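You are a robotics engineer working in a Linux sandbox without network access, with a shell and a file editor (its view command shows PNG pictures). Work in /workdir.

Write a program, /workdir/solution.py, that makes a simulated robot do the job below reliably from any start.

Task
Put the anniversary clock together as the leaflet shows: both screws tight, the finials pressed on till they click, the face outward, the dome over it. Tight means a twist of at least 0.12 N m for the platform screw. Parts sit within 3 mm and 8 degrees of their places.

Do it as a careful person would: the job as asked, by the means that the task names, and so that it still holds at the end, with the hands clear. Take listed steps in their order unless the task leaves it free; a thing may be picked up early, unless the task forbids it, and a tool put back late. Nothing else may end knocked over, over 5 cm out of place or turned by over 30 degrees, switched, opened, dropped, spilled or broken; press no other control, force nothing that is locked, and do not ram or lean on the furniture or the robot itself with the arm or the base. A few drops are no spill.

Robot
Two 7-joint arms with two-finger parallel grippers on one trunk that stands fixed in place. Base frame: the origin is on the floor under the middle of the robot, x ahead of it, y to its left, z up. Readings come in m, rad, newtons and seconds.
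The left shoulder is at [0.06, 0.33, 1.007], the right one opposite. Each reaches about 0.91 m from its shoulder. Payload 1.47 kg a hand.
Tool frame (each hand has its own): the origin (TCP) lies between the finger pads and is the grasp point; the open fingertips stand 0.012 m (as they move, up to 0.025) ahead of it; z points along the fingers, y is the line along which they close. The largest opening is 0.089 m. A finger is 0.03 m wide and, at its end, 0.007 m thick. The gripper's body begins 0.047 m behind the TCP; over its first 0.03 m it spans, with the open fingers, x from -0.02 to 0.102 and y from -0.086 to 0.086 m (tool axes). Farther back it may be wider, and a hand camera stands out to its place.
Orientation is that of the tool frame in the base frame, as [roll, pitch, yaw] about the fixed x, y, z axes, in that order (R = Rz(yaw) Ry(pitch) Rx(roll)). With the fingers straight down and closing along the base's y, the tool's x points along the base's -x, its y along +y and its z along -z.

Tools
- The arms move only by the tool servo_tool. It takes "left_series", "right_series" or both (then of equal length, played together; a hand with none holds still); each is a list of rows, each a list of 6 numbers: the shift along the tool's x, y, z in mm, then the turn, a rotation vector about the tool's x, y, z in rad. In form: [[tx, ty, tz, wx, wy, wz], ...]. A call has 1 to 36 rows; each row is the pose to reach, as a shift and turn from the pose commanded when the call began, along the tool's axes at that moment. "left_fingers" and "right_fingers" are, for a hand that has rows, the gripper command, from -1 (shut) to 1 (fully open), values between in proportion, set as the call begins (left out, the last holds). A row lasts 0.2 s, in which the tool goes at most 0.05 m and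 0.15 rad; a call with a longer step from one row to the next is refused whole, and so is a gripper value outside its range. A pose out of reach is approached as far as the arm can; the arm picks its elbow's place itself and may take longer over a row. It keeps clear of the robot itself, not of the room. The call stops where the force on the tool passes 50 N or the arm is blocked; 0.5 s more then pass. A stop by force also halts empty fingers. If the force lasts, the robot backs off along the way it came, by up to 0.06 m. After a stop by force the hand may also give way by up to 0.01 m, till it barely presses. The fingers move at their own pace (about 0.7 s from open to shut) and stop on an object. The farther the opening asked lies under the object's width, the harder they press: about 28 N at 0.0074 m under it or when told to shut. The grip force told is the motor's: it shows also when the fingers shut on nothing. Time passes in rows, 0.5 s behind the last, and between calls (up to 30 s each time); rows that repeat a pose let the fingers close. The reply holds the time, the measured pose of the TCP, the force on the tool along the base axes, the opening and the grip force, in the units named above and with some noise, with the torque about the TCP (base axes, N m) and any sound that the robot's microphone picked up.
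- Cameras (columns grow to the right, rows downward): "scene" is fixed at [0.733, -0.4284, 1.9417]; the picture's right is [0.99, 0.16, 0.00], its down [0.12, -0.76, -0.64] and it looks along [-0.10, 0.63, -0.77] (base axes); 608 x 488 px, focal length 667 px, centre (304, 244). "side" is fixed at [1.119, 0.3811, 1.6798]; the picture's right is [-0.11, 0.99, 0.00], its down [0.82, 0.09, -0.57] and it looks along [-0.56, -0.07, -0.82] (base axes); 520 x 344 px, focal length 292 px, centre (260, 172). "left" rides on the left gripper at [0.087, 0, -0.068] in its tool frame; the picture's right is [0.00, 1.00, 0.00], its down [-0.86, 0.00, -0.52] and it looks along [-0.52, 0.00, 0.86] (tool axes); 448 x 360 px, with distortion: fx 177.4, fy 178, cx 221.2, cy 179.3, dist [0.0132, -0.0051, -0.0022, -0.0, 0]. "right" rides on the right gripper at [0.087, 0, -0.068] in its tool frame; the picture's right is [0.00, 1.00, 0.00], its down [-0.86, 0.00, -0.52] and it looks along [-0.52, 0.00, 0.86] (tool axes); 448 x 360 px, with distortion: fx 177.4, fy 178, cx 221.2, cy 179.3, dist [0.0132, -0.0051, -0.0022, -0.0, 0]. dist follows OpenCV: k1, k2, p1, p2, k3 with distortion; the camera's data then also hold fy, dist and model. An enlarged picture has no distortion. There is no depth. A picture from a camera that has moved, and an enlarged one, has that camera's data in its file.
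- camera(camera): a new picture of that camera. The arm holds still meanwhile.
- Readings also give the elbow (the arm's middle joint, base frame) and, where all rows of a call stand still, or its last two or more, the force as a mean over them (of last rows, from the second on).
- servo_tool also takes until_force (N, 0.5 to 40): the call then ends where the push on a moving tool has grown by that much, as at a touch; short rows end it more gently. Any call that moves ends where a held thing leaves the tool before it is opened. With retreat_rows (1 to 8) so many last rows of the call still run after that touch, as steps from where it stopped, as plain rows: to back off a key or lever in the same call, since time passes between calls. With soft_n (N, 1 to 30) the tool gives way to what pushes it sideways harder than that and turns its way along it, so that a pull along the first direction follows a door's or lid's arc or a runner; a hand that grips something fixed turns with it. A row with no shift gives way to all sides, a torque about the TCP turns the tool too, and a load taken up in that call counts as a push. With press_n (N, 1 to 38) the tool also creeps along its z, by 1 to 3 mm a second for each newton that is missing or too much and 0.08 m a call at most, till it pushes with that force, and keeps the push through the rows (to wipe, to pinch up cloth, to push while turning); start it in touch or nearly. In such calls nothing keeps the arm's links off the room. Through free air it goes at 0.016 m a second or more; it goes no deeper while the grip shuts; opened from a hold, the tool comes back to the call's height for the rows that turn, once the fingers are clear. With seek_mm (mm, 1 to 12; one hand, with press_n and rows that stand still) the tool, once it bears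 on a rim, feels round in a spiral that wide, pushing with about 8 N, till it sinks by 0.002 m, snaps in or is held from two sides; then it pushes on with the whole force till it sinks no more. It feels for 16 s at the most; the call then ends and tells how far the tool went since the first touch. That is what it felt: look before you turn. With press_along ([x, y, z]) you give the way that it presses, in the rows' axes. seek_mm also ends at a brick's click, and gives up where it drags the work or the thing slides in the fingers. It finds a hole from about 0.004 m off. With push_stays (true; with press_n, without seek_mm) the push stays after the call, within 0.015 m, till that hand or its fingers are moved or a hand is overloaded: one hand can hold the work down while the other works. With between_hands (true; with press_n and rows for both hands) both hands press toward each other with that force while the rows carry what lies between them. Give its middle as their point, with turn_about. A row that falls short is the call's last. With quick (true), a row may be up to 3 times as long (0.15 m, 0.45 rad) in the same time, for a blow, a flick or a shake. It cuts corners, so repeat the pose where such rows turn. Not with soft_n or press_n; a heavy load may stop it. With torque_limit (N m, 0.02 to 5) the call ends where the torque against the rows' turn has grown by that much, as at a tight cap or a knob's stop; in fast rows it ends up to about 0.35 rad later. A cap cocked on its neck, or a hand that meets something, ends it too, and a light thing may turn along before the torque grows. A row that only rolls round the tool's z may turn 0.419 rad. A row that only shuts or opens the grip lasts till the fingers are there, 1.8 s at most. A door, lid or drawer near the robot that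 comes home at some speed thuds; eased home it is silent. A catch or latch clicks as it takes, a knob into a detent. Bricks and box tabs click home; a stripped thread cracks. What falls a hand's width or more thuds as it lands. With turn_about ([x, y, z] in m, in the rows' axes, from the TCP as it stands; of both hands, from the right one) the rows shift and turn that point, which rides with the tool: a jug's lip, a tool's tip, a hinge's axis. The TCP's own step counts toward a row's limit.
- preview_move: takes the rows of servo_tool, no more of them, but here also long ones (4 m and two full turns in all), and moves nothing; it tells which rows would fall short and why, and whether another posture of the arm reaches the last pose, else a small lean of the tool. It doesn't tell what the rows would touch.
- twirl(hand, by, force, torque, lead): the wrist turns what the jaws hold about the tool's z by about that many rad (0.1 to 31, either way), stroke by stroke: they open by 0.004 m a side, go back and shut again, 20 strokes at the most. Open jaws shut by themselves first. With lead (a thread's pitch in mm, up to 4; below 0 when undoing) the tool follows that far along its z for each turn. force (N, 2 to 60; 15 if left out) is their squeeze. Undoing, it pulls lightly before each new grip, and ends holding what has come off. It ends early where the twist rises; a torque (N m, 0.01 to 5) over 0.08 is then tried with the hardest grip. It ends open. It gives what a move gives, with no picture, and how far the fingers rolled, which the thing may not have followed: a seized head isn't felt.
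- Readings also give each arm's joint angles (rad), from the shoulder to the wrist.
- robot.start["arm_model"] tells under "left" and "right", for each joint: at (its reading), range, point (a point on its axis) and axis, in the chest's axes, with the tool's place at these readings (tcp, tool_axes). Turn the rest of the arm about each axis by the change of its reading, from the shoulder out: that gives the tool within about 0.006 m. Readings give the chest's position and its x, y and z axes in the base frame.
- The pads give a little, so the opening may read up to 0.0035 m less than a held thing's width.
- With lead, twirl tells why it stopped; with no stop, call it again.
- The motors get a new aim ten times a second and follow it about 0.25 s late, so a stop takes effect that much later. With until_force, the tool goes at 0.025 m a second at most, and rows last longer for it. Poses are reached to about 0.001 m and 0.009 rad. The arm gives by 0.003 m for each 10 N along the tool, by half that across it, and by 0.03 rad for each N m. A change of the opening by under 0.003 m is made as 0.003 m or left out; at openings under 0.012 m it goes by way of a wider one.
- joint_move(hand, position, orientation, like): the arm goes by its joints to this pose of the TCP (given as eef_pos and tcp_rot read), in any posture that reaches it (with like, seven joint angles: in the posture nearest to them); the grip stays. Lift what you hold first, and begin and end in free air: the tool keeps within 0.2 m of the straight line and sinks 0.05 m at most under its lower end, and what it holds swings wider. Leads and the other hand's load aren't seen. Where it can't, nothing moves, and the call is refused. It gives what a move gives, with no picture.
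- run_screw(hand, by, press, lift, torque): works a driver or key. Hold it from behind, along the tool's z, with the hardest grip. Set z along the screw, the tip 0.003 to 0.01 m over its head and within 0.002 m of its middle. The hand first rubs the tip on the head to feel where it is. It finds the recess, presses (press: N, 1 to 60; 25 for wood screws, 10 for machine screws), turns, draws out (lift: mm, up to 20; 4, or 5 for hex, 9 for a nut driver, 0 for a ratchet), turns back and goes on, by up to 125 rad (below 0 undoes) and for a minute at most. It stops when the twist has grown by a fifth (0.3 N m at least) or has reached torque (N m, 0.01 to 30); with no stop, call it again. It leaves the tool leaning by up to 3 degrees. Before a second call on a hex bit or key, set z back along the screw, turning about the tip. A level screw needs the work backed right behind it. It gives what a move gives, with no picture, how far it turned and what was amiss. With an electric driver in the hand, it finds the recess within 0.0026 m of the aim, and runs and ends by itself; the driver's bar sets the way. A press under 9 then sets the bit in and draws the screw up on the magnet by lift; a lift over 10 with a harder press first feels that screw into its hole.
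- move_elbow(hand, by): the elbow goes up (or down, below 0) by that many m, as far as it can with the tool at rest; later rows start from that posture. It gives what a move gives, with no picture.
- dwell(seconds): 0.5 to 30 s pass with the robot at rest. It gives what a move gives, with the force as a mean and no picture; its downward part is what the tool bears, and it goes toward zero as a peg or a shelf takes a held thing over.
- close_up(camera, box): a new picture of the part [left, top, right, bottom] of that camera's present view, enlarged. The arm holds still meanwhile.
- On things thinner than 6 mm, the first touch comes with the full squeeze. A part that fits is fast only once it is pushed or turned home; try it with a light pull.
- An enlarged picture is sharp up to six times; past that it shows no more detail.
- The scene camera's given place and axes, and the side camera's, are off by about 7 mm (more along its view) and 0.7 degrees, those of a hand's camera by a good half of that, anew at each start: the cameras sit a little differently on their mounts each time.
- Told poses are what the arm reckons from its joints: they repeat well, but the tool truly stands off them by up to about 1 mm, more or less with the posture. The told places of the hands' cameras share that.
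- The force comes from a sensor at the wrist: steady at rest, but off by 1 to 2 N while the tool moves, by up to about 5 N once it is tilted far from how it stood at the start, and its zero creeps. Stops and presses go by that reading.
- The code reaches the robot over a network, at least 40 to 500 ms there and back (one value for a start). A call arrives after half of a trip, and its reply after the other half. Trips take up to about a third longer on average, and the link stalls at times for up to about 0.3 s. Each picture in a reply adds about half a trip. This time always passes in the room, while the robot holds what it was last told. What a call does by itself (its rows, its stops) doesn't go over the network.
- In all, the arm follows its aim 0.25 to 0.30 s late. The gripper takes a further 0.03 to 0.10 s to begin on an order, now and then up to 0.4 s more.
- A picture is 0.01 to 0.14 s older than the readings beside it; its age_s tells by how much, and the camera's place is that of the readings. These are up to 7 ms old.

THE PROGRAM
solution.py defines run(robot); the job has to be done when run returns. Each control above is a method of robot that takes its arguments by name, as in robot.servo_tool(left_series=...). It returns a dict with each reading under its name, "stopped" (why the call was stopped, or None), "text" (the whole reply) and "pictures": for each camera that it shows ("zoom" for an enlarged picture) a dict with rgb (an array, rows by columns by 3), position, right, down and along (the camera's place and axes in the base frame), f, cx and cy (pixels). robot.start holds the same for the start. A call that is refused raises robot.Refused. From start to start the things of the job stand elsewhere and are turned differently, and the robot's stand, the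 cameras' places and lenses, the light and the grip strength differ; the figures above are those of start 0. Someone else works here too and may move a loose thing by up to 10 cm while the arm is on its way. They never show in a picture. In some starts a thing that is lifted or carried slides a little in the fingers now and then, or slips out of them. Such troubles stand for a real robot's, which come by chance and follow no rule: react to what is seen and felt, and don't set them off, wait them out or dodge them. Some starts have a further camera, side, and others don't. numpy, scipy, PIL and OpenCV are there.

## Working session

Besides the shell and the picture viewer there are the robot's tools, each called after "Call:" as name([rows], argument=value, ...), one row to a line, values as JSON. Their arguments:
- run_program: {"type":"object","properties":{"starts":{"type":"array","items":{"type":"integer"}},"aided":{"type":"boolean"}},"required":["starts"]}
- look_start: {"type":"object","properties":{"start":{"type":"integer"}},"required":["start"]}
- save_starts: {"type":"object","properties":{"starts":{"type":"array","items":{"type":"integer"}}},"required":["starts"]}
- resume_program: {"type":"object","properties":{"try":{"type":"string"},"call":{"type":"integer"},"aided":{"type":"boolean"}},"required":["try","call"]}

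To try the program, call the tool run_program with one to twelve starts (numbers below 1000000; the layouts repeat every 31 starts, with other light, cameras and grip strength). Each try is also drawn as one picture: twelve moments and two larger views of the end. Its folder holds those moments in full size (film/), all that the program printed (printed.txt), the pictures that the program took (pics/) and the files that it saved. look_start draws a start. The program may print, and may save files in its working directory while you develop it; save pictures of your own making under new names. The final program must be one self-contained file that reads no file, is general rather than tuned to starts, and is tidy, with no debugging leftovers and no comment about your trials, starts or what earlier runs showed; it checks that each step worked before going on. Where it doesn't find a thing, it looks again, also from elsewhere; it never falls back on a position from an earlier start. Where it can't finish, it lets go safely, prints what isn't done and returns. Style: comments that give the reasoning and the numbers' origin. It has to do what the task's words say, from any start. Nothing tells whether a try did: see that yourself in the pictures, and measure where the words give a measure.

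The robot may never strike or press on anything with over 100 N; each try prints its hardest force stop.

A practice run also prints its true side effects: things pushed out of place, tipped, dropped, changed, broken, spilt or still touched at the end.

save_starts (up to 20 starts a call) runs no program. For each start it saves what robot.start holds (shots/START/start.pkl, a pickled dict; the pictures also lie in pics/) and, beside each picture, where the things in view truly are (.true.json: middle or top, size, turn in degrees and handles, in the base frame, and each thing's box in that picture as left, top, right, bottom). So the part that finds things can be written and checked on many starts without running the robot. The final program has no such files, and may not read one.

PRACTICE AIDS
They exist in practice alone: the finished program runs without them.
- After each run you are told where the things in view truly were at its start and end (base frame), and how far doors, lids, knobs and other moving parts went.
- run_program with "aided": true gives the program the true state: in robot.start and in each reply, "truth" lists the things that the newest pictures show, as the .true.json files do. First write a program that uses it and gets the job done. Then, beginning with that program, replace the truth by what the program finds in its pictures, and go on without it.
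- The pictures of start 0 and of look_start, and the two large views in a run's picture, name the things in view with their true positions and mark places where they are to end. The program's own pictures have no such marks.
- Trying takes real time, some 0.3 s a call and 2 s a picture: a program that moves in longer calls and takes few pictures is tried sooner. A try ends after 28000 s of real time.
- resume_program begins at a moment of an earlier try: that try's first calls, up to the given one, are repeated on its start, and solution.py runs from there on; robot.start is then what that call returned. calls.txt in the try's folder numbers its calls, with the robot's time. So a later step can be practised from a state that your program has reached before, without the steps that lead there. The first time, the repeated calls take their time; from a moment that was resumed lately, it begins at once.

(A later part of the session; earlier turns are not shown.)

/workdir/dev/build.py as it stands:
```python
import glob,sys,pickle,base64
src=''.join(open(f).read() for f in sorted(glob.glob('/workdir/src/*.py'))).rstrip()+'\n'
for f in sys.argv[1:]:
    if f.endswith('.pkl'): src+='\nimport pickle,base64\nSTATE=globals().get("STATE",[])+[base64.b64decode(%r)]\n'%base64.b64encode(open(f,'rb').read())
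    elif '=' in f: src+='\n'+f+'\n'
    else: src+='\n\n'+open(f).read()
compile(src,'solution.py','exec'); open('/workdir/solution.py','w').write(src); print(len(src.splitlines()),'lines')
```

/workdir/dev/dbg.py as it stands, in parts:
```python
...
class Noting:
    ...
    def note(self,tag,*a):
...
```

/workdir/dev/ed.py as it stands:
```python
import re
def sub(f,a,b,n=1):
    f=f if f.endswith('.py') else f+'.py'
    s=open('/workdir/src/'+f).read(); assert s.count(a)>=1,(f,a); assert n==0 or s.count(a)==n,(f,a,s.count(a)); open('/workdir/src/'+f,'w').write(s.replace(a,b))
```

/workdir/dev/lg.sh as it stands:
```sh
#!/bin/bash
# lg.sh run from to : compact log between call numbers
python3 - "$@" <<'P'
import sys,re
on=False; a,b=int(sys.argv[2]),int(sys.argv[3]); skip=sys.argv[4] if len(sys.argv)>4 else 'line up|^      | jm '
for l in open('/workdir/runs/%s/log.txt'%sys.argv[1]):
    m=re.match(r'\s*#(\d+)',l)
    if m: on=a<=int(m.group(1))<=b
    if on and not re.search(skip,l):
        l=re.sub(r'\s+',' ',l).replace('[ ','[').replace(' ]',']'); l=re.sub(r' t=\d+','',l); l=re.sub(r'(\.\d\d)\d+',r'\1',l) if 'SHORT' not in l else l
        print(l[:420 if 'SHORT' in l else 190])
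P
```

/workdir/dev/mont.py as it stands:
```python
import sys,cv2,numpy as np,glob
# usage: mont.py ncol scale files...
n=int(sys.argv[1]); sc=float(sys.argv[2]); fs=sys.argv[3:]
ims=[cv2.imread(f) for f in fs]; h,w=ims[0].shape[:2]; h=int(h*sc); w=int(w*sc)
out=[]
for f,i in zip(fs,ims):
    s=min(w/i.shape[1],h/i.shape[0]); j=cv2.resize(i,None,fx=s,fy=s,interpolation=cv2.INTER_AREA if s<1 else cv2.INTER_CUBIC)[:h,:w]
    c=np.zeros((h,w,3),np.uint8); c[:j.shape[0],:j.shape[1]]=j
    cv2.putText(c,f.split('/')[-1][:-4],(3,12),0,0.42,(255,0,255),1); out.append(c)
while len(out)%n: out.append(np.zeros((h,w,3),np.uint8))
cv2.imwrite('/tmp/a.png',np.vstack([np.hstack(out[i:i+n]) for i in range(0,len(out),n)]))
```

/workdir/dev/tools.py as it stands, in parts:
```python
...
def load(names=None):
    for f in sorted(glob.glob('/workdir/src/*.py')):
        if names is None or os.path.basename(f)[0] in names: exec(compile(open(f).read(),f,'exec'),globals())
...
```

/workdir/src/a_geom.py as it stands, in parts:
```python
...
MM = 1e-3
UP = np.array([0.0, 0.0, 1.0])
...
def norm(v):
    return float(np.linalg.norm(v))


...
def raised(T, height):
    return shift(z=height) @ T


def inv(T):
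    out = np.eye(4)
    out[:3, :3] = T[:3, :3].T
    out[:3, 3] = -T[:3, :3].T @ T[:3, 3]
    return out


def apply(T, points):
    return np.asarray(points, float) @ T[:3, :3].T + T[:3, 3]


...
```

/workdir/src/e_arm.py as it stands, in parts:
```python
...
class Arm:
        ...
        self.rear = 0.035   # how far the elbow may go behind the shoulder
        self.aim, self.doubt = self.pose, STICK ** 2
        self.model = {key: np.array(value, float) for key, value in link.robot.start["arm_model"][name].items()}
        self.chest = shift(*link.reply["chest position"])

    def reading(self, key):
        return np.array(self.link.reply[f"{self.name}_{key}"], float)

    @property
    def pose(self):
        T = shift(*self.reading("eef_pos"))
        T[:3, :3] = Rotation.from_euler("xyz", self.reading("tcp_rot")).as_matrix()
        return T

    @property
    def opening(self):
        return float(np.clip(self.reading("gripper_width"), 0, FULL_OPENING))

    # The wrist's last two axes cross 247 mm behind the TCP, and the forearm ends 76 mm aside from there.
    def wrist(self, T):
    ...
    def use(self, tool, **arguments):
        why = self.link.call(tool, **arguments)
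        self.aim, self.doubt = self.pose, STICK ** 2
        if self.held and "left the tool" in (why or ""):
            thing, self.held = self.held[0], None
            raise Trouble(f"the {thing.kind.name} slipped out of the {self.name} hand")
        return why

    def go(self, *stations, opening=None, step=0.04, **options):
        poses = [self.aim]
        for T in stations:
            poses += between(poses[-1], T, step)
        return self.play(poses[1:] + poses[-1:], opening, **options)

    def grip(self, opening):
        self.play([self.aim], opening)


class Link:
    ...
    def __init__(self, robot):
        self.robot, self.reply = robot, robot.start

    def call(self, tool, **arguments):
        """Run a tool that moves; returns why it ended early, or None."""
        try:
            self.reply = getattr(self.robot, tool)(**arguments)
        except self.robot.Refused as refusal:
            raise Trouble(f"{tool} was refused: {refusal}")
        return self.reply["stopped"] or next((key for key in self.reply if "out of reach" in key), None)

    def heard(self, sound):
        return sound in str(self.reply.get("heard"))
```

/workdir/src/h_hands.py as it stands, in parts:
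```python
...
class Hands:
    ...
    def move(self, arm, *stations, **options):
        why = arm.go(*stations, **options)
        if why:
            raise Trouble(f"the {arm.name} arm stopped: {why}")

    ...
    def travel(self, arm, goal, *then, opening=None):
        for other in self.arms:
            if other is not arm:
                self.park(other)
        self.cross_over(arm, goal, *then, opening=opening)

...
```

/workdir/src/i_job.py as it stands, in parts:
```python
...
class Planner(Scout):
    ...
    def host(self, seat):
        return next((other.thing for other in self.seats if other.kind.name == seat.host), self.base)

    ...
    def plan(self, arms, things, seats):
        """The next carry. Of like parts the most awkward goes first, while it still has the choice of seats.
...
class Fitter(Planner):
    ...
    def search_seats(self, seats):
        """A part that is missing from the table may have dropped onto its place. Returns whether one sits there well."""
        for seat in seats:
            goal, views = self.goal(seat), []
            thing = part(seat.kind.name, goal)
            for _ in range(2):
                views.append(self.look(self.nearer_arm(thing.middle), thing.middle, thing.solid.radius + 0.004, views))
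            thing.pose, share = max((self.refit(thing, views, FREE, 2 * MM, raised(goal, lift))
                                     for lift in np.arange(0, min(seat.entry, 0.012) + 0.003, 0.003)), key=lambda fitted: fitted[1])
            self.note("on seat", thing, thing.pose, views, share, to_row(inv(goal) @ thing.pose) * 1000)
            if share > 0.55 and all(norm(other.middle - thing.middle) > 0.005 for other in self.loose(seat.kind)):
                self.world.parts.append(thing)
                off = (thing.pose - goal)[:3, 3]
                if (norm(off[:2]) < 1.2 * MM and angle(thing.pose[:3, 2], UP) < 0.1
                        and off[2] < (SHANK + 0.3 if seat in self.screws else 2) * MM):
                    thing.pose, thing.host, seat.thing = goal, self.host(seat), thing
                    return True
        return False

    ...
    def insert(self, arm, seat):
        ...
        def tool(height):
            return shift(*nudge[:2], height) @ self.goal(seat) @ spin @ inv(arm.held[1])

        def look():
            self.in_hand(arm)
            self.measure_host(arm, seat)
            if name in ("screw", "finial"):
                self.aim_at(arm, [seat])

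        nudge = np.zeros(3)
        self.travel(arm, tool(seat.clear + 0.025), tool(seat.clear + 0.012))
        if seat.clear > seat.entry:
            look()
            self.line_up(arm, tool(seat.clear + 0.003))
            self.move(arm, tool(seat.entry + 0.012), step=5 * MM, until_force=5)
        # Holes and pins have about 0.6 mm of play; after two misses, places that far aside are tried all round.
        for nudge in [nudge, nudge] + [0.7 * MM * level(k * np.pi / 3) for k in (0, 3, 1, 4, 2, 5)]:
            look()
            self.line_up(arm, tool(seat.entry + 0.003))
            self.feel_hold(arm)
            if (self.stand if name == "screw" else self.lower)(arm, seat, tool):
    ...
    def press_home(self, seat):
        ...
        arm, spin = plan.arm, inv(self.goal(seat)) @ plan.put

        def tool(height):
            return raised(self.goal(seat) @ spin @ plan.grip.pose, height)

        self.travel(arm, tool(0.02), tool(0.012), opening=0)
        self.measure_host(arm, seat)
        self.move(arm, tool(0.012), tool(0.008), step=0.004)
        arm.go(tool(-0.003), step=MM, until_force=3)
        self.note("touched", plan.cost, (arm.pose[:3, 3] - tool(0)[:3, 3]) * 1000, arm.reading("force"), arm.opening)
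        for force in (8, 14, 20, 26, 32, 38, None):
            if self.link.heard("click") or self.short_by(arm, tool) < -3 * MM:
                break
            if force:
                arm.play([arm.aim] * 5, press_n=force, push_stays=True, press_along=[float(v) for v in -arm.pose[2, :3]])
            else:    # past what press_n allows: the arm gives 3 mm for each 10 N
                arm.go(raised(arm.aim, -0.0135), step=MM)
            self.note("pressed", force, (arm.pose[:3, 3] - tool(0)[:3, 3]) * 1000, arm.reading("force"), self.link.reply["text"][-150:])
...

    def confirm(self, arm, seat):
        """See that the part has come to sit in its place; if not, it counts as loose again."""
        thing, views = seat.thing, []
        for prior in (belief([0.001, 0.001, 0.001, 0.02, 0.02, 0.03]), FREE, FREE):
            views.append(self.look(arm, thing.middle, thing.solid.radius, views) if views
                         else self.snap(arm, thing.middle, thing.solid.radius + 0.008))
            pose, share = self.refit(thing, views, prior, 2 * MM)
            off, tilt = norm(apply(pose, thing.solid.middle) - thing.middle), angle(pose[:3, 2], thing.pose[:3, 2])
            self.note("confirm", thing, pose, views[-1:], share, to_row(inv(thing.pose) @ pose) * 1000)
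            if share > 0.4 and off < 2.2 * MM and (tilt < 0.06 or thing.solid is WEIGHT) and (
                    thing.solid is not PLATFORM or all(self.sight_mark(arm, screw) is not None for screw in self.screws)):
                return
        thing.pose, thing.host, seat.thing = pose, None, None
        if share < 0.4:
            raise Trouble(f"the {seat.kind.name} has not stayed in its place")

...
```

```bash
cd /workdir; dev/lg.sh 047_start0 0 345; echo ...; grep -c pressed runs/047_start0/log.txt; grep -i click runs/047_start0/*.txt | head
```

```text
#262 step fit the finial (2 to go) 
#262 plan finial left 0.18 left 3.71 direct [-6.5 0. 29.57 -0. -2617.99 -0.] 
#270 examine finial [759. 169.2 754.3] tilt 90.5 0.97 
#270 plan finial left 0.18 left 3.37 direct [-6.5 0. 29.57 -0. -2617.99 -0.] 
#275 last look finial [759. 169.1 754.3] tilt 90.6 0.75 0.94 
#278 grip finial 0.01 0.01 [0.44 0.3 -0.52 -1.63 3.87 1.2] 
#283 in hand finial [436.8 387.1 906.2] tilt 0.2 0.86 [-0.06 -0. -0.6 1.44 -0.08 -0.83] 
#285 host movement [452. 399.4 857.4] tilt 0.1 0.83 [-0.98 -0.18 0.26 -0.06 -0.16 -0.59] 
#287 mark bit [438. 389. 875.4] tilt 0.1 0.72 [0.13 0.51 -0.] 
#289 lowered True [0.24 -0.39 7.15] [-0.1 -0.2 1.2] 
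#290 lowered True [0.34 -0.19 6.75] [-0.3 -0.2 1.3] 
#291 sought None [-1.96 -1.09 1.75] [0. -2. 9.2] 
#295 confirm finial [437.2 389.3 889.3] tilt 0.3 0.88 [-0.12 0.86 1.61 -2.54 3.86 -0.] 
#295 step press finial 2 home 
#300 host movement [450.1 398.2 857.4] tilt 0.1 0.65 [2.48 0.96 0.02 0.02 0.17 -4.6] 
#302 touched 0.00 [0.82 0.43 2.23] [0. 0. 1.1] 0.0 
#303 pressed 8 [1.52 0.13 1.93] [-0.5 -0.1 7.4] the tool's z of: [3.14, -4.01] 
chest position: [-0.00, -0.0, 1.00] 
chest axes: [[1.0, 0.0, 0.00], [0.0, 1.0, 0.00], [-0.00, -0.00, 1.0]] 
#304 pressed 14 [3.02 -0.37 1.53] [-0.3 -0.3 13.5] tool's z of: [3.14, -4.01] 
chest position: [-0.00, -0.00, 1.00] 
chest axes: [[1.0, 0.0, 0.00], [0.0, 1.0, 0.00], [-0.00, -0.00, 1.0]] 
#305 pressed 20 [4.52 0.13 1.23] [-1.1 -0.4 21.1] tool's z of: [3.14, -4.01] 
chest position: [-0.00, -0.00, 1.00] 
chest axes: [[1.0, 0.0, 0.00], [0.0, 1.0, 0.00], [-0.00, -0.00, 1.0]] 
#306 pressed 26 [5.12 -0.57 1.13] [-1.7 -0.8 25.6] e tool's z of: [3.14, -3.84] 
chest position: [-0.00, -0.00, 1.00] 
chest axes: [[1.0, 0.0, 0.00], [0.0, 1.0, 0.00], [-0.00, -0.00, 1.0]] 
#307 pressed 32 [6.12 0.23 0.83] [-3.4 -1.3 32.4] e tool's z of: [3.14, -3.84] 
chest position: [-0.00, -0.00, 1.00] 
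chest axes: [[1.0, 0.0, 0.00], [0.0, 1.0, 0.00], [-0.00, -0.00, 1.0]] 
#308 pressed 38 [6.62 0.13 0.73] [-4.7 -1.5 37.6] tool's z of: [3.14, -3.14] 
chest position: [-0.00, -0.00, 1.00] 
chest axes: [[1.0, 0.0, 0.00], [0.0, 1.0, 0.00], [-0.00, -0.00, 1.0]] 
 #309 servo_tool heard None stopped stopped in row 9 (left hand): the force on the tool passed its limit at 52 N (the readings are from after the stop); the commanded pose is now the measure
#309 pressed None [8.82 0.03 2.53] [-0.8 -0.2 5.5] n row 9 (left hand): the force on the tool passed its limit at 52 N (the readings are from after the stop); the commanded pose is now the m
#312 confirm finial [435.9 387.4 888.2] tilt 0.3 0.81 [0.01 -0.02 0.5 -5.96 1.46 -0.] 
#312 step press finial 2 home 
#316 host movement [451.3 398.5 857.4] tilt 0.1 0.77 [-1.2 0.11 0.01 -0.06 0.12 -0.91] 
#318 touched 0.00 [0.58 0.03 2.32] [0.1 0.1 1.4] 0.0 
#319 pressed 8 [1.58 0.03 2.12] [-0.1 0.1 9.3] osition: [-0.00, -0.00, 1.00] 
chest axes: [[1.0, 0.0, 0.00], [0.0, 1.0, 0.00], [-0.00, -0.00, 1.0]] 
stops so far: 1, the hardest at 52 N 
#320 pressed 14 [2.48 0.33 1.92] [-0.4 0.5 13.6] osition: [-0.00, -0.00, 1.00] 
chest axes: [[1.0, 0.0, 0.00], [0.0, 1.0, 0.00], [-0.00, -0.00, 1.0]] 
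stops so far: 1, the hardest at 52 N 
#321 pressed 20 [4.48 0.53 1.02] [0.5 0.4 18.9] osition: [-0.00, -0.00, 1.00] 
chest axes: [[1.0, 0.0, 0.00], [0.0, 1.0, 0.00], [-0.00, -0.00, 1.0]] 
stops so far: 1, the hardest at 52 N 
#322 pressed 26 [5.38 0.33 0.82] [-0.9 -0.1 26.2] osition: [-0.00, -0.00, 1.00] 
chest axes: [[1.0, 0.0, 0.00], [0.0, 1.0, 0.00], [-0.00, -0.00, 1.0]] 
stops so far: 1, the hardest at 52 N 
#323 pressed 32 [5.98 0.63 0.72] [-2.8 -1.1 31.7] osition: [-0.00, -0.00, 1.00] 
chest axes: [[1.0, 0.0, 0.00], [0.0, 1.0, 0.00], [-0.00, -0.00, 1.0]] 
stops so far: 1, the hardest at 52 N 
#324 pressed 38 [6.28 0.33 0.52] [-4.5 -0.8 38.1] osition: [-0.00, -0.00, 1.00] 
chest axes: [[1.0, 0.0, 0.00], [0.0, 1.0, 0.00], [-0.00, -0.00, 1.0]] 
stops so far: 1, the hardest at 52 N 
 #325 servo_tool heard None stopped stopped in row 9 (left hand): the force on the tool passed its limit at 52 N (the readings are from after the stop); the commanded pose is now the measure
#325 pressed None [8.28 0.33 1.92] [-1.4 -0.2 6.5] n row 9 (left hand): the force on the tool passed its limit at 52 N (the readings are from after the stop); the commanded pose is now the m
#328 confirm finial [436.5 387.2 888.5] tilt 0.3 0.89 [-0.64 0.21 0.75 -7.57 -0.41 -0.] 
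#328 step press finial 2 home 
#332 host movement [451.7 398.6 857.5] tilt 0.1 0.77 [-0.46 0.04 0.04 0.33 0.02 5.06] 
#334 touched 0.00 [0.28 0.27 2.08] [0.4 0. 1.1] 0.0 
 #335 servo_tool heard snap stopped None 
#335 pressed 8 [0.68 -0.13 0.98] [-2.9 -0.7 9.3] .00, -0.00, 1.00] 
chest axes: [[1.0, 0.0, 0.00], [0.0, 1.0, 0.00], [-0.00, -0.00, 1.0]] 
heard: snap 
stops so far: 2, the hardest at 52 N 
#336 pressed 14 [0.68 -0.33 0.98] [-3.7 -0.7 14.2] osition: [-0.00, -0.00, 1.00] 
chest axes: [[1.0, 0.0, 0.00], [0.0, 1.0, 0.00], [-0.00, -0.00, 1.0]] 
stops so far: 2, the hardest at 52 N 
#337 pressed 20 [0.68 -0.13 0.88] [-6.2 -2.5 19.9] osition: [-0.00, -0.00, 1.00] 
chest axes: [[1.0, 0.0, 0.00], [0.0, 1.0, 0.00], [-0.00, -0.00, 1.0]] 
stops so far: 2, the hardest at 52 N 
#338 pressed 26 [0.98 -0.23 0.88] [-9.3 -3.1 25.9] osition: [-0.00, -0.00, 1.00] 
chest axes: [[1.0, 0.0, 0.00], [0.0, 1.0, 0.00], [-0.00, -0.00, 1.0]] 
stops so far: 2, the hardest at 52 N 
#339 pressed 32 [1.18 -0.33 0.78] [-12. -3.6 31.6] osition: [-0.00, -0.00, 1.00] 
chest axes: [[1.0, 0.0, 0.00], [0.0, 1.0, 0.00], [-0.00, -0.00, 1.0]] 
stops so far: 2, the hardest at 52 N 
#340 pressed 38 [1.28 -0.63 0.48] [-12.9 -3.7 36.6] osition: [-0.00, -0.00, 1.00] 
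chest axes: [[1.0, 0.0, 0.00], [0.0, 1.0, 0.00], [-0.00, -0.00, 1.0]] 
stops so far: 2, the hardest at 52 N 
 #341 servo_tool heard None stopped stopped in row 8 (left hand): the force on the tool passed its limit at 53 N (the readings are from after the stop); the commanded pose is now the measure
#341 pressed None [2.98 -1.33 0.98] [-2.3 -0.8 6.] n row 8 (left hand): the force on the tool passed its limit at 53 N (the readings are from after the stop); the commanded pose is now the m
#344 confirm finial [437.6 387.3 888.] tilt 0.1 0.98 [-0.37 -0.22 0.22 -2.44 0.5 -0.] 
#344 step press finial 2 home 
...
63
```

```bash
cd /workdir; export OMP_NUM_THREADS=1; dev/lg.sh 047_start0 344 999 'line up|^      | jm |^chest|^stops|^heard|pressed (14|20|26|32)' | cut -c1-95; grep -n "FINGER_END\|^FINIAL\|^def finger" -A3 src/c_models.py | head -60; python - <<'P'
import pickle,numpy as np
from scipy.spatial.transform import Rotation as R
np.set_printoptions(precision=4,suppress=True,linewidth=200)
for r in pickle.load(open('/workdir/runs/047_start0/q.pkl','rb')):
    if r[0] in (302,303,305,308,334,335,340): print(r[0],r[5][0],R.from_euler('xyz',r[5][1]).as_matrix()[:,1],R.from_euler('xyz',r[5][1]).as_matrix()[:,2])
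P
```

```text
#344 confirm finial [437.6 387.3 888.] tilt 0.1 0.98 [-0.37 -0.22 0.22 -2.44 0.5 -0.] 
#344 step press finial 2 home 
#348 host movement [452.1 398.8 857.5] tilt 0.1 0.78 [-0.45 -0.06 0.03 0.03 0.04 10.63] 
#350 touched 0.00 [-0.25 0.12 0.95] [-0.1 0. 1.3] 0.0 
#351 pressed 8 [0.05 -0.08 0.95] [-3.6 -0.7 8.6] osition: [-0.00, -0.00, 1.00] 
#356 pressed 38 [1.75 -0.98 0.25] [-14.2 -3.7 37.4] osition: [-0.00, -0.00, 1.00] 
 #357 servo_tool heard None stopped stopped in row 8 (left hand): the force on the tool passed 
#357 pressed None [3.65 -1.88 0.45] [-1.1 -1. 3.5] n row 8 (left hand): the force on the tool p
#360 confirm finial [438.4 387.4 887.9] tilt 0.2 0.88 [-0.11 -0.38 0.14 1.03 -2.77 -0.] 
#360 step press finial 2 home 
#364 host movement [452.8 398.8 857.5] tilt 0.1 0.69 [-0.72 0.29 -0. 0.15 -0.12 14.69] 
#366 touched 0.00 [0.09 0.44 0.85] [0.4 0. 1.1] 0.0 
#367 pressed 8 [0.29 0.24 0.75] [-3.2 -0.9 8.5] st position: [-0.00, 0.0, 1.00] 
#372 pressed 38 [1.69 -0.66 0.55] [-15.3 -4.4 38.] position: [-0.00, -0.00, 1.00] 
 #373 servo_tool heard None stopped stopped in row 6 (left hand): the force on the tool passed 
#373 pressed None [3.09 0.24 0.95] [-1.2 -0.2 4.7] n row 6 (left hand): the force on the tool p
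#376 confirm finial [439. 387.3 888.2] tilt 0.1 0.90 [-0.2 -0.1 0.37 -1.24 1.01 -0.] 
#376 step press finial 2 home 
#380 host movement [453.2 398.7 857.5] tilt 0.1 0.77 [-0.42 0.24 0.02 0.19 0.11 8.85] 
#382 touched 0.00 [0.42 -0.47 1.13] [0. 0.2 1.4] 0.0 
#383 pressed 8 [0.72 -0.67 0.93] [-3.4 -0.8 8.5] position: [-0.00, -0.00, 1.00] 
#388 pressed 38 [2.22 -1.07 0.23] [-13.6 -3.6 37.3] position: [-0.00, -0.00, 1.00] 
 #389 servo_tool heard None stopped stopped in row 8 (left hand): the force on the tool passed 
#389 pressed None [4.02 -1.57 0.13] [-0.6 -1.1 4.1] n row 8 (left hand): the force on the tool 
#392 confirm finial [439.4 387.6 888.1] tilt 0.2 0.91 [0.25 0.17 0.25 -1.17 1.91 -0.] 
#392 step press finial 2 home 
#396 host movement [453.7 399. 857.5] tilt 0.1 0.72 [-0.57 -0.17 0.01 0.11 -0.04 6.32] 
#398 touched 0.00 [0.17 0.65 0.92] [0.2 -0.2 1.4] 0.0 
#399 pressed 8 [0.37 0.45 0.82] [-3.1 -0.9 8.6] osition: [-0.00, -0.00, 1.00] 
#404 pressed 38 [1.77 -0.75 0.62] [-13.5 -4.1 37.4] osition: [-0.00, -0.00, 1.00] 
 #405 servo_tool heard None stopped stopped in row 7 (left hand): the force on the tool passed 
#405 pressed None [3.47 -0.65 0.72] [-1.4 -0.3 4.5] n row 7 (left hand): the force on the tool 
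#408 confirm finial [440.2 387.4 888.] tilt 0.3 0.92 [-0.19 -0.2 0.14 -0.24 4.01 -0.] 
#408 step press finial 2 home 
#412 host movement [454.4 399. 857.5] tilt 0.1 0.75 [-0.63 0.32 0.01 0.29 -0.15 9.4] 
#414 touched 0.00 [0.43 0.02 0.81] [0. -0.1 1.2] 0.0 
#415 pressed 8 [0.63 -0.08 0.81] [-1.2 -0.2 7.6] osition: [-0.00, -0.00, 1.00] 
#420 pressed 38 [1.83 -0.38 0.11] [-14. -3.7 37.6] position: [-0.00, -0.00, 1.00] 
 #421 servo_tool heard None stopped stopped in row 8 (left hand): the force on the tool passed 
#421 pressed None [3.33 -1.18 0.91] [-2.8 -1.4 5.3] n row 8 (left hand): the force on the tool 
#424 confirm finial [440.7 387.4 888.2] tilt 0.3 0.92 [-0.09 0.08 0.41 -4.31 2.33 -0.] 
#424 step press finial 2 home 
#428 host movement [454.9 399.2 857.5] tilt 0.1 0.76 [-0.66 0. 0.01 -0.18 0.23 3.49] 
#430 touched 0.00 [-0. 0.54 1.01] [0.1 0. 1.2] 0.0 
#431 pressed 8 [0.4 0.34 0.91] [-3.2 -0.7 8.6] position: [-0.00, 0.00, 1.00] 
#436 pressed 38 [1.6 -0.66 0.61] [-15.3 -4.5 38.1] position: [-0.00, -0.00, 1.00] 
 #437 servo_tool heard None stopped stopped in row 7 (left hand): the force on the tool passed 
#437 pressed None [3.3 -0.36 0.91] [-1.6 -0.2 5.1] n row 7 (left hand): the force on the tool p
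#440 confirm finial [441.3 387.5 888.2] tilt 0.3 0.94 [-0.11 0.02 0.36 -3.84 2.92 -0.] 
48:FINIAL_PIN = Solid([pin((0, 0), 0, 6.5)])
49:FINIAL = Solid([turned([(5.85, 0), (5.85, 16.1), (2.5, 19.1)]), turned([(2.5, 19.1), (4.1, 22.5), (0.7, 31)])])
50-
51-# The dial is on the face's -y side.
52-FACE = Solid([
--
110:FINGER_END = 4.5 * MM    # from a pad's face to the middle of its finger's flat end
111-
112-
113:def fingertip(opening):
114-    """How far the tips stand ahead of the TCP: 12 mm when open, and they swing on links of 55 mm."""
115-    return 0.012 + np.sqrt(0.055 ** 2 - (opening / 2 - 0.009) ** 2) - 0.042
116-
--
118:def finger_plate(half, y, z, corner):
119-    arc = np.linspace(0, np.pi / 2, 4)
120-    rim = [(half - corner + corner * np.cos(a), z[1] - corner + corner * np.sin(a)) for a in arc] + [(half, z[0])]
121-    return Piece([(s * x, side, height) for s in SIDES for x, height in rim for side in y], BLACK)
--
134:def fingers(opening):
135-    """The fingers as they show in a picture (pad, plate, boss and joint), and the body behind them."""
136-    return _fingers(round(opening * 1e4))
137-
302 [0.4372, 0.3833, 0.9297] [ 0.0769 -0.997  -0.0016] [ 0.0019  0.0017 -1.    ]
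303 [0.4379, 0.383, 0.9294] [ 0.0769 -0.997  -0.0016] [ 0.0069  0.0021 -1.    ]
305 [0.4409, 0.383, 0.9287] [ 0.075  -0.9972 -0.0056] [ 0.0185  0.007  -0.9998]
308 [0.443, 0.383, 0.9282] [ 0.0772 -0.997  -0.0086] [ 0.0292  0.0109 -0.9995]
334 [0.4383, 0.3835, 0.9296] [ 0.0789 -0.9969 -0.0016] [-0.0071  0.001  -1.    ]
335 [0.4387, 0.3831, 0.9285] [ 0.0789 -0.9969  0.0046] [-0.0016 -0.0047 -1.    ]
340 [0.4393, 0.3826, 0.928] [ 0.0819 -0.9966  0.0006] [ 0.007 -0.    -1.   ]
```

```bash
cd /workdir; ls runs/047_start0/*.jpg | head -20; python dev/mont.py 3 1 runs/047_start0/n0295_confirm*.jpg runs/047_start0/n0300_host*.jpg runs/047_start0/n0312_confirm*.jpg runs/047_start0/n0328_confirm*.jpg runs/047_start0/n0332_host*.jpg runs/047_start0/n0344_confirm*.jpg
```

```text
runs/047_start0/n0270_examine_finial0.jpg
runs/047_start0/n0270_examine_finial1.jpg
runs/047_start0/n0275_lastlook_finial0.jpg
runs/047_start0/n0283_inhand_finial0.jpg
runs/047_start0/n0285_host_movement0.jpg
runs/047_start0/n0287_mark_bit0.jpg
runs/047_start0/n0295_confirm_finial0.jpg
runs/047_start0/n0300_host_movement0.jpg
runs/047_start0/n0312_confirm_finial0.jpg
runs/047_start0/n0316_host_movement0.jpg
runs/047_start0/n0328_confirm_finial0.jpg
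runs/047_start0/n0332_host_movement0.jpg
runs/047_start0/n0344_confirm_finial0.jpg
runs/047_start0/n0348_host_movement0.jpg
runs/047_start0/n0360_confirm_finial0.jpg
runs/047_start0/n0364_host_movement0.jpg
runs/047_start0/n0376_confirm_finial0.jpg
runs/047_start0/n0380_host_movement0.jpg
runs/047_start0/n0392_confirm_finial0.jpg
runs/047_start0/n0396_host_movement0.jpg
```

View /tmp/a.png

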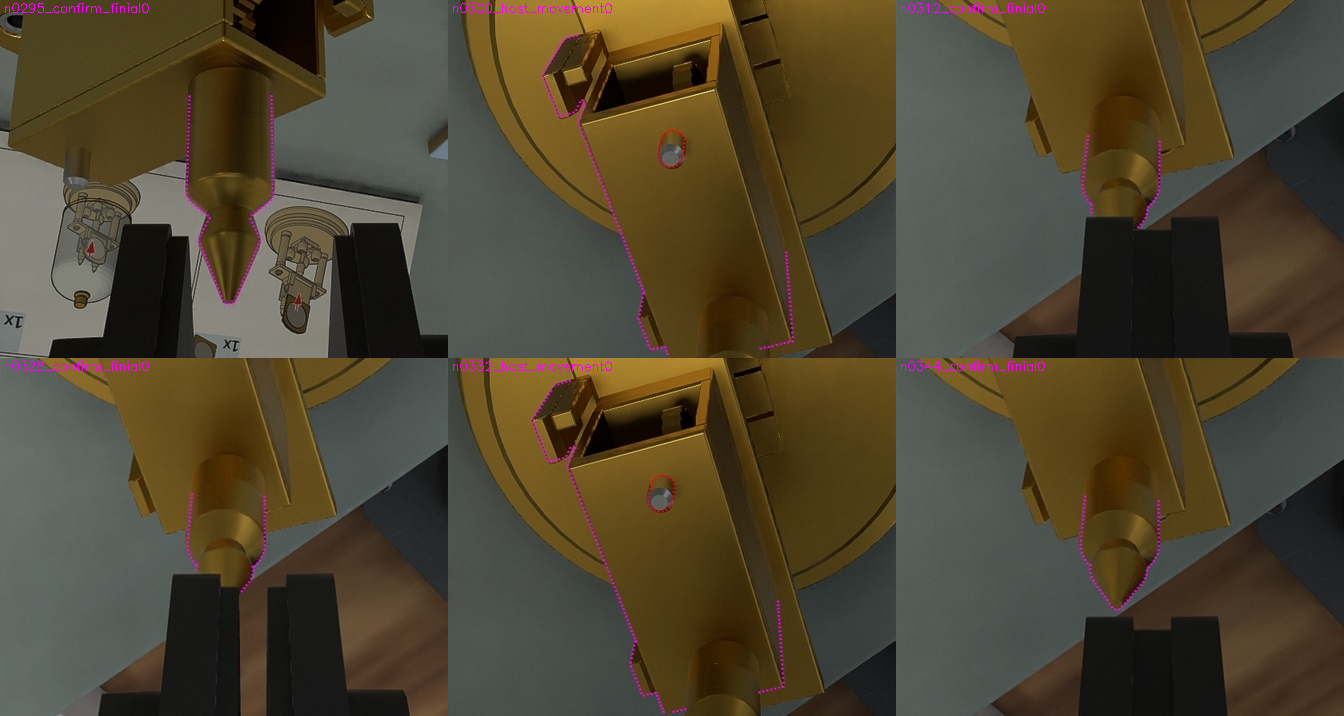

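```bash
cd /workdir; export OMP_NUM_THREADS=1 OPENBLAS_NUM_THREADS=1; grep -l "snap" runs/0*/log.txt; python - <<'P'
exec(open('/workdir/dev/ed.py').read())
s=open('src/i_job.py').read()
a=s.index('        arm.go(tool(-0.003), step=MM, until_force=3)\n        self.note("touched"'); b=s.index('    def confirm(')
s=s[:a]+'''        self.link.sounds = ""
        arm.go(tool(-0.003), step=MM, until_force=2)
        self.note("touched", plan.cost, (arm.pose[:3, 3] - tool(0)[:3, 3]) * 1000, arm.reading("force"), arm.opening)
        # Under load the arm gives sideways too, which would cock the finial on its pin; so each step steers back.
        end, pushed = apply(inv(plan.grip.pose), point), np.zeros(3)
        first = apply(arm.pose, end)
        for k in range(1, 30):
            drift = apply(arm.pose, end) - first
            if self.link.clicked or arm.reading("force")[2] > 43 or norm(drift) > 4 * MM:
                break
            step = np.r_[pushed[:2] / (k + 1) - drift[:2], -0.7 * MM]
            arm.nudge(step)
            pushed += step
            self.note("pressed", pushed * 1000, (apply(arm.pose, end) - first) * 1000, arm.reading("force"))
        arm.nudge(0.002 * UP - pushed)
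        self.move(arm, raised(arm.aim, 0.025), step=0.008)
        seat.snug = self.link.clicked
        self.confirm(arm, seat)

'''+s[b:]
open('src/i_job.py','w').write(s)
sub('i_job','''        nudge = np.zeros(3)
        self.travel(arm, tool(seat.clear + 0.025), tool(seat.clear + 0.012))
''','''        nudge = np.zeros(3)
        self.travel(arm, tool(seat.clear + 0.025), tool(seat.clear + 0.012))
        self.link.sounds = ""
''')
sub('i_job','''self.host(seat), thing
        if name != "screw":''','''self.host(seat), thing
        seat.snug = name == "finial" and self.link.clicked
        if name != "screw":''')
sub('e_arm','''    def heard(self, sound):
        return sound in str(self.reply.get("heard"))
''','''    @property
    def clicked(self):
        return "snap" in self.sounds or "click" in self.sounds
''')
sub('e_arm','''        self.robot, self.reply = robot, robot.start
''','''        self.robot, self.reply, self.sounds = robot, robot.start, ""
''')
sub('e_arm','''        return self.reply["stopped"] or''','''        self.sounds += str(self.reply.get("heard", ""))
        return self.reply["stopped"] or''')
sub('e_arm','''    def grip(self, opening):''','''    def nudge(self, way):
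        """Shift the commanded pose, however far a push holds the tool off it."""
        row = [float(v) for v in way @ self.pose[:3, :3] / MM] + [0, 0, 0]
        self.use("servo_tool", **{f"{self.name}_series": [row, row]})

    def grip(self, opening):''')
P
python dev/build.py dev/dbg.py runs/045_start1/s0286_finial2.pkl runs/045_start12/s0260_finial2.pkl runs/045_start0/s0262_finial2.pkl runs/045_start14/s0253_finial2.pkl KEEP=1 MAXT=3 "SKIP=('pendulum','weight','screw')"
```

```text
runs/047_start0/log.txt
2639 lines
```

Call:
resume_program(try="runs/045_start0", call=262)

```text
start 0: the program ran to its end; ended at 476 s after 189 calls; force stops 0; side effects: none; picture: runs/048_start0/film.png
truly, at the start (base frame, m): clock base middle [0.452, 0.395, 0.788], turned -159.0 degrees; pendulum middle [0.405, 0.609, 0.779], turned -142.0 degrees; pendulum weight middle [0.136, 0.75, 0.748], turned -90.0 degrees; pendulum weight middle [0.159, 0.628, 0.756], turned 125.0 degrees; pendulum weight middle [0.317, 0.529, 0.756], turned 62.0 degrees; pendulum weight middle [0.244, 0.596, 0.756], turned 95.0 degrees; pillar middle [0.205, 0.719, 0.781], turned -42.0 degrees; pillar middle [0.25, 0.679, 0.781], turned -42.0 degrees; platform middle [0.398, 0.774, 0.752], turned -13.0 degrees; clock movement middle [0.753, 0.24, 0.769], turned 140.0 degrees; clock face middle [0.398, 0.688, 0.776], turned -42.0 degrees; clear dome middle [0.877, 0.322, 0.843], turned 105.0 degrees; platform screw middle [0.802, 0.119, 0.744], turned 11.0 degrees; finial middle [0.759, 0.169, 0.754], turned -30.0 degrees; finial middle [0.714, 0.206, 0.754], turned 15.0 degrees; pendulum board middle [0.286, 0.674, 0.751], turned -42.0 degrees
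truly, at the end (base frame, m): clock base middle [0.452, 0.395, 0.788], turned -159.0 degrees; pendulum middle [0.405, 0.609, 0.779], turned -142.0 degrees; pendulum weight middle [0.136, 0.75, 0.748], turned -90.0 degrees; pendulum weight middle [0.159, 0.628, 0.756], turned 125.0 degrees; pendulum weight middle [0.317, 0.529, 0.756], turned 62.0 degrees; pendulum weight middle [0.244, 0.596, 0.756], turned 95.0 degrees; pillar middle [0.413, 0.38, 0.798], turned -105.0 degrees; pillar middle [0.492, 0.41, 0.798], turned -101.0 degrees; platform middle [0.453, 0.395, 0.837], turned -159.0 degrees; clock movement middle [0.452, 0.398, 0.857], turned -161.0 degrees; clock face middle [0.449, 0.408, 0.867], turned 19.0 degrees; clear dome middle [0.452, 0.396, 0.854], turned 160.0 degrees; platform screw middle [0.802, 0.119, 0.744], turned 11.0 degrees; platform screw middle [0.556, 0.29, 0.752], turned 103.0 degrees; finial middle [0.437, 0.388, 0.889], turned -120.0 degrees; finial middle [0.47, 0.399, 0.889], turned 132.0 degrees
The clock is put together.
calls 451 t 476 real 388
```

```bash
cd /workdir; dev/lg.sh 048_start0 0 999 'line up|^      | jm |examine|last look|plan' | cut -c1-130
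```

```text
#262 step fit the finial (2 to go) 
#278 grip finial 0.01 0.01 [-0.58 -0.18 -0.02 -1.46 -7.12 -1.28] 
#283 in hand finial [437.4 387.8 905.4] tilt 0.3 0.80 [-0.02 0.09 -0.62 0.74 -0.45 -0.44] 
#285 host movement [451.9 399.5 857.4] tilt 0.1 0.83 [-0.96 -0.22 0.29 -0.08 -0.34 -1.51] 
#287 mark bit [438. 389.1 875.5] tilt 0.1 0.89 [0.22 0.55 -0.] 
#292 lowered True [0.12 -0.54 7.22] [-0.3 -0.3 1.4] 
#293 lowered True [0.12 -0.54 7.02] [0.2 0. 1.1] 
#294 sought None [-0.78 -1.04 1.72] [-1.7 -2.4 10.2] 
#298 confirm finial [437.9 389.2 889.4] tilt 0.3 0.89 [-0.08 0.1 1.66 -5.98 2.62 -0.] 
#298 step press finial 2 home 
#303 host movement [451.5 398.3 857.4] tilt 0.1 0.69 [1.24 1.35 0.01 -0.15 0.08 -16.21] 
#305 touched 0.00 [0.19 -0.08 2.11] [0.3 0.2 1.2] 0.0 
#306 pressed [0. 0. -0.7] [0.22 0. -0.] [0.2 0. 3.1] 
#307 pressed [-0.22 -0. -1.4] [0.12 0. -0.] [0.1 0.1 3.1] 
#308 pressed [-0.4 -0. -2.1] [0.26 -0.09 -0.1] [0.1 0. 4.7] 
#309 pressed [-0.75 0.08 -2.8] [0.31 -0.14 -0.09] [0. 0.1 6.1] 
#310 pressed [-1.18 0.23 -3.5] [0.31 -0.14 -0.09] [0.1 0.1 6.1] 
#311 pressed [-1.65 0.41 -4.2] [-0.17 -0.34 -0.09] [0.5 0.1 7.3] 
#312 pressed [-1.69 0.79 -4.9] [0.48 0.47 -0.19] [-0.1 -0.4 9.] 
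#313 pressed [-2.36 0.41 -5.6] [-0.42 0.17 -0.09] [0.6 -0.2 8.5] 
#314 pressed [-2.18 0.29 -6.3] [-0.07 0.07 -0.19] [0.4 -0.1 10.1] 
#315 pressed [-2.3 0.24 -7.] [0.48 -0.13 -0.19] [0. -0.1 11.9] 
 #316 servo_tool heard snap stopped None 
#316 pressed [-2.97 0.39 -7.7] [-0.47 0.17 -1.09] [0.7 -0.4 10.2] 
#320 confirm finial [436.8 387.5 888.3] tilt 0.2 0.9 [-0.34 0.25 0.62 -5.36 -1.07 -0.] 
#320 step fit the finial (1 to go) 
#335 grip finial 0.01 0.01 [0.05 0.03 -0.08 0.55 1.73 -2.05] 
#342 in hand finial [468.9 399.5 905.] tilt 0.3 0.90 [-0.13 0.05 -0.6 -0. -0.94 2.17] 
#344 host movement [452. 398. 857.4] tilt 0.1 0.65 [-0.3 0.51 -0.02 0.49 -0.33 -6.42] 
#346 mark bit [469.6 399.3 875.4] tilt 0.1 0.85 [-0.31 1.2 0.] 
#349 lowered True [-0.35 -0.21 5.49] [0.3 -0.2 1.1] 
#350 lowered True [0.15 -0.11 2.49] [-1. -0.3 2.3] 
#354 confirm finial [470.1 398.9 888.7] tilt 0.5 0.98 [-0.54 -0.22 1.07 -5.9 -6.69 -0.] 
#354 step press finial 1 home 
#360 host movement [451.4 398.6 857.5] tilt 0.1 0.86 [0.42 0.41 0.03 -0.08 0.32 5.92] 
#362 touched 0.01 [1.24 -0.03 2.47] [0.2 0. 1.2] 0.0 
#363 pressed [0. 0. -0.7] [-0.8 -0.1 -0.2] [0.4 0. 3.] 
#364 pressed [0.8 0.1 -1.4] [0.1 -0.2 -0.4] [-0.4 -0.2 5.] 
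#365 pressed [0.9 0.32 -2.1] [0.4 -0.1 -0.4] [-0.1 -0.1 5.2] 
#366 pressed [0.68 0.49 -2.8] [0.82 0.9 -0.6] [-0.2 -0.3 6.8] 
#367 pressed [-0.03 -0.33 -3.5] [-0.28 -0.4 -0.3] [-0.1 -0.1 6.6] 
#368 pressed [0.24 0.02 -4.2] [0.58 -0.3 -0.7] [-0.4 -0.2 8.2] 
#369 pressed [-0.31 0.32 -4.9] [1.02 0.56 -0.39] [0. -0.2 9.7] 
 #370 servo_tool heard snap stopped None 
#370 pressed [-1.36 -0.2 -5.6] [-0.98 0.23 -1.59] [0.8 -0.1 8.5] 
#374 confirm finial [468.8 398.5 888.3] tilt 0.4 0.76 [-0.14 0.54 0.65 -5.4 7.13 -0.] 
#374 step fit the face (1 to go) 
#389 grip face 0.04 0.05 [0.29 -0.14 -0.11 -2.7 -1.55 1.52] 
#395 in hand face [448.4 408.1 897.7] tilt 0.4 0.37 [0. -0.05 -0.51 1.04 1.34 -0.34] 
#397 host movement [452. 398.3 857.4] tilt 0.1 0.73 [-0.46 0.54 -0.04 -0.01 -0.18 3.7] 
#401 lowered True [0.12 0.3 0.05] [0.2 0.1 1.] 
#405 confirm face [449.2 408.4 867.5] tilt 1.5 0.40 [-0.45 -1.57 -0.34 -23.78 -5.8 2.3] 
#405 step fit the dome (1 to go) 
#421 grip dome 0.02 0.02 [0.37 -0.14 -0.55 -0.79 3.32 1.02] 
#426 in hand dome [452.5 396. 1015.] tilt 0.4 0.96 [-0.2 0.01 0.05 -0.84 -3.43 -0.84] 
#428 host base [451.7 395. 788.1] tilt 0.1 0.98 [-0.59 -1.47 -0.11 0.02 0.03 -0.] 
#436 in hand dome [451.4 394.9 873.8] tilt 0.2 0.92 [-0.18 0.01 0.19 -1.25 0.2 -1.27] 
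#438 host base [452.1 397. 788.1] tilt 0.1 0.92 [1.08 1.67 0.05 0. -0. -0.] 
#444 lowered True [-0.22 -0.43 -0.2] [0.5 -0.4 -0.8] 
#448 confirm dome [452. 396.7 851.9] tilt 0.1 0.75 [0.02 0. -1.61 0.13 2.87 0.] 
```

View /workdir/runs/048_start0/film.png

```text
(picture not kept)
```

```bash
cd /workdir; python dev/mont.py 3 1 runs/048_start0/n03[78]*face*.jpg runs/048_start0/n0395*.jpg runs/048_start0/n0405*.jpg runs/048_start0/n0448*.jpg; sed -n 50,66p src/c_models.py; dev/lg.sh 048_start0 374 395 'line up|^      | jm '; sed -n '/^def fit/,/^class Sighting/p' src/d_vision.py | head -80
```

```text
# The dial is on the face's -y side.
FACE = Solid([
    Piece([(s * x, y, z) for s in SIDES for y in (-1.5, 1.5)
           for x, z in [(23.3, 0), (24.8, 1.5), (24.8, 48.9), (13, 55.4), (0.1, 57.4)]], BRASS),
    Piece([(22 * np.cos(a), y, 27 + 22 * np.sin(a)) for a in np.arange(32) * np.pi / 16 for y in (-1.6, -1.4)], DIAL)])

KNOB = Solid([turned([(9.5, 193.6), (11, 192), (11, 180), (7, 175.3)]), turned([(7, 175.3), (14.5, 171.5), (14.5, 170)])])
DOME = Solid(
    [*KNOB.pieces,
     *[Piece([(r * np.cos(t), r * np.sin(t), z) for t in (a, a + np.pi / 16) for r in (62.5, 63.7) for z in (0, 5.4)],
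             BRASS) for a in np.arange(32) * np.pi / 16]],
    [turned([(63.5, 0), (63.5, 130), (57, 147), (42, 161), (22, 169), (8, 171)], OTHER)], 4 * MM)


def handle(profile, stuff):
    """A piece of the screwdriver's handle, whose section is a rounded oblong."""
#374 confirm finial [468.8 398.5 888.3] tilt 0.4 0.76 [-0.14 0.54 0.65 -5.4 7.13 -0.] 
#374 step fit the face (1 to go) 
#374 plan face left 0.69 left 0.73 direct [-9. 0. 60.68 2221.44 -2221.44 -0.] 
#382 examine face [398. 687.8 775.8] tilt 0.9 0.84 
#382 plan face left 0.69 left 0.74 direct [-9. 0. 60.68 2221.44 -2221.44 -0.] 
#386 last look face [398.4 687.5 776.4] tilt 0.5 0.65 0.54 
#389 grip face 0.04 0.05 [0.29 -0.14 -0.11 -2.7 -1.55 1.52] 
#395 in hand face [448.4 408.1 897.7] tilt 0.4 0.37 [0. -0.05 -0.51 1.04 1.34 -0.34] 
def fit(solid, T, views, prior=FREE, others=(), reach=3 * MM, rounds=4, spacing=5):
    """Move a solid from T till its outline lies on the edges in the views.

    Returns the pose, and the share of the outline that has an edge under it.
    """
    guess, share = T, 0.0
    for k in range(rounds):
        borders = [(v, outline(v, solid, T, others, spacing)) for v in views]
        borders = [(v, b) for v, b in borders if len(b[0]) > 3]
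        if not borders:
            return T, 0.0
        for _ in range(3):
            H, g, hits = prior.copy(), -prior @ to_row(inv(guess) @ T), []
            for view, border in borders:
                offset, weight, J, _, found = weighed_edges(view, T, solid, border, reach, k / max(rounds - 1, 1))
                H += J.T @ (J * weight[:, None])
                g += J.T @ (weight * offset)
                hits.append(found)
            T = T @ from_row(np.linalg.solve(H, g))
            share = float(np.concatenate(hits).mean())
    return T, share


class Sighting:
```

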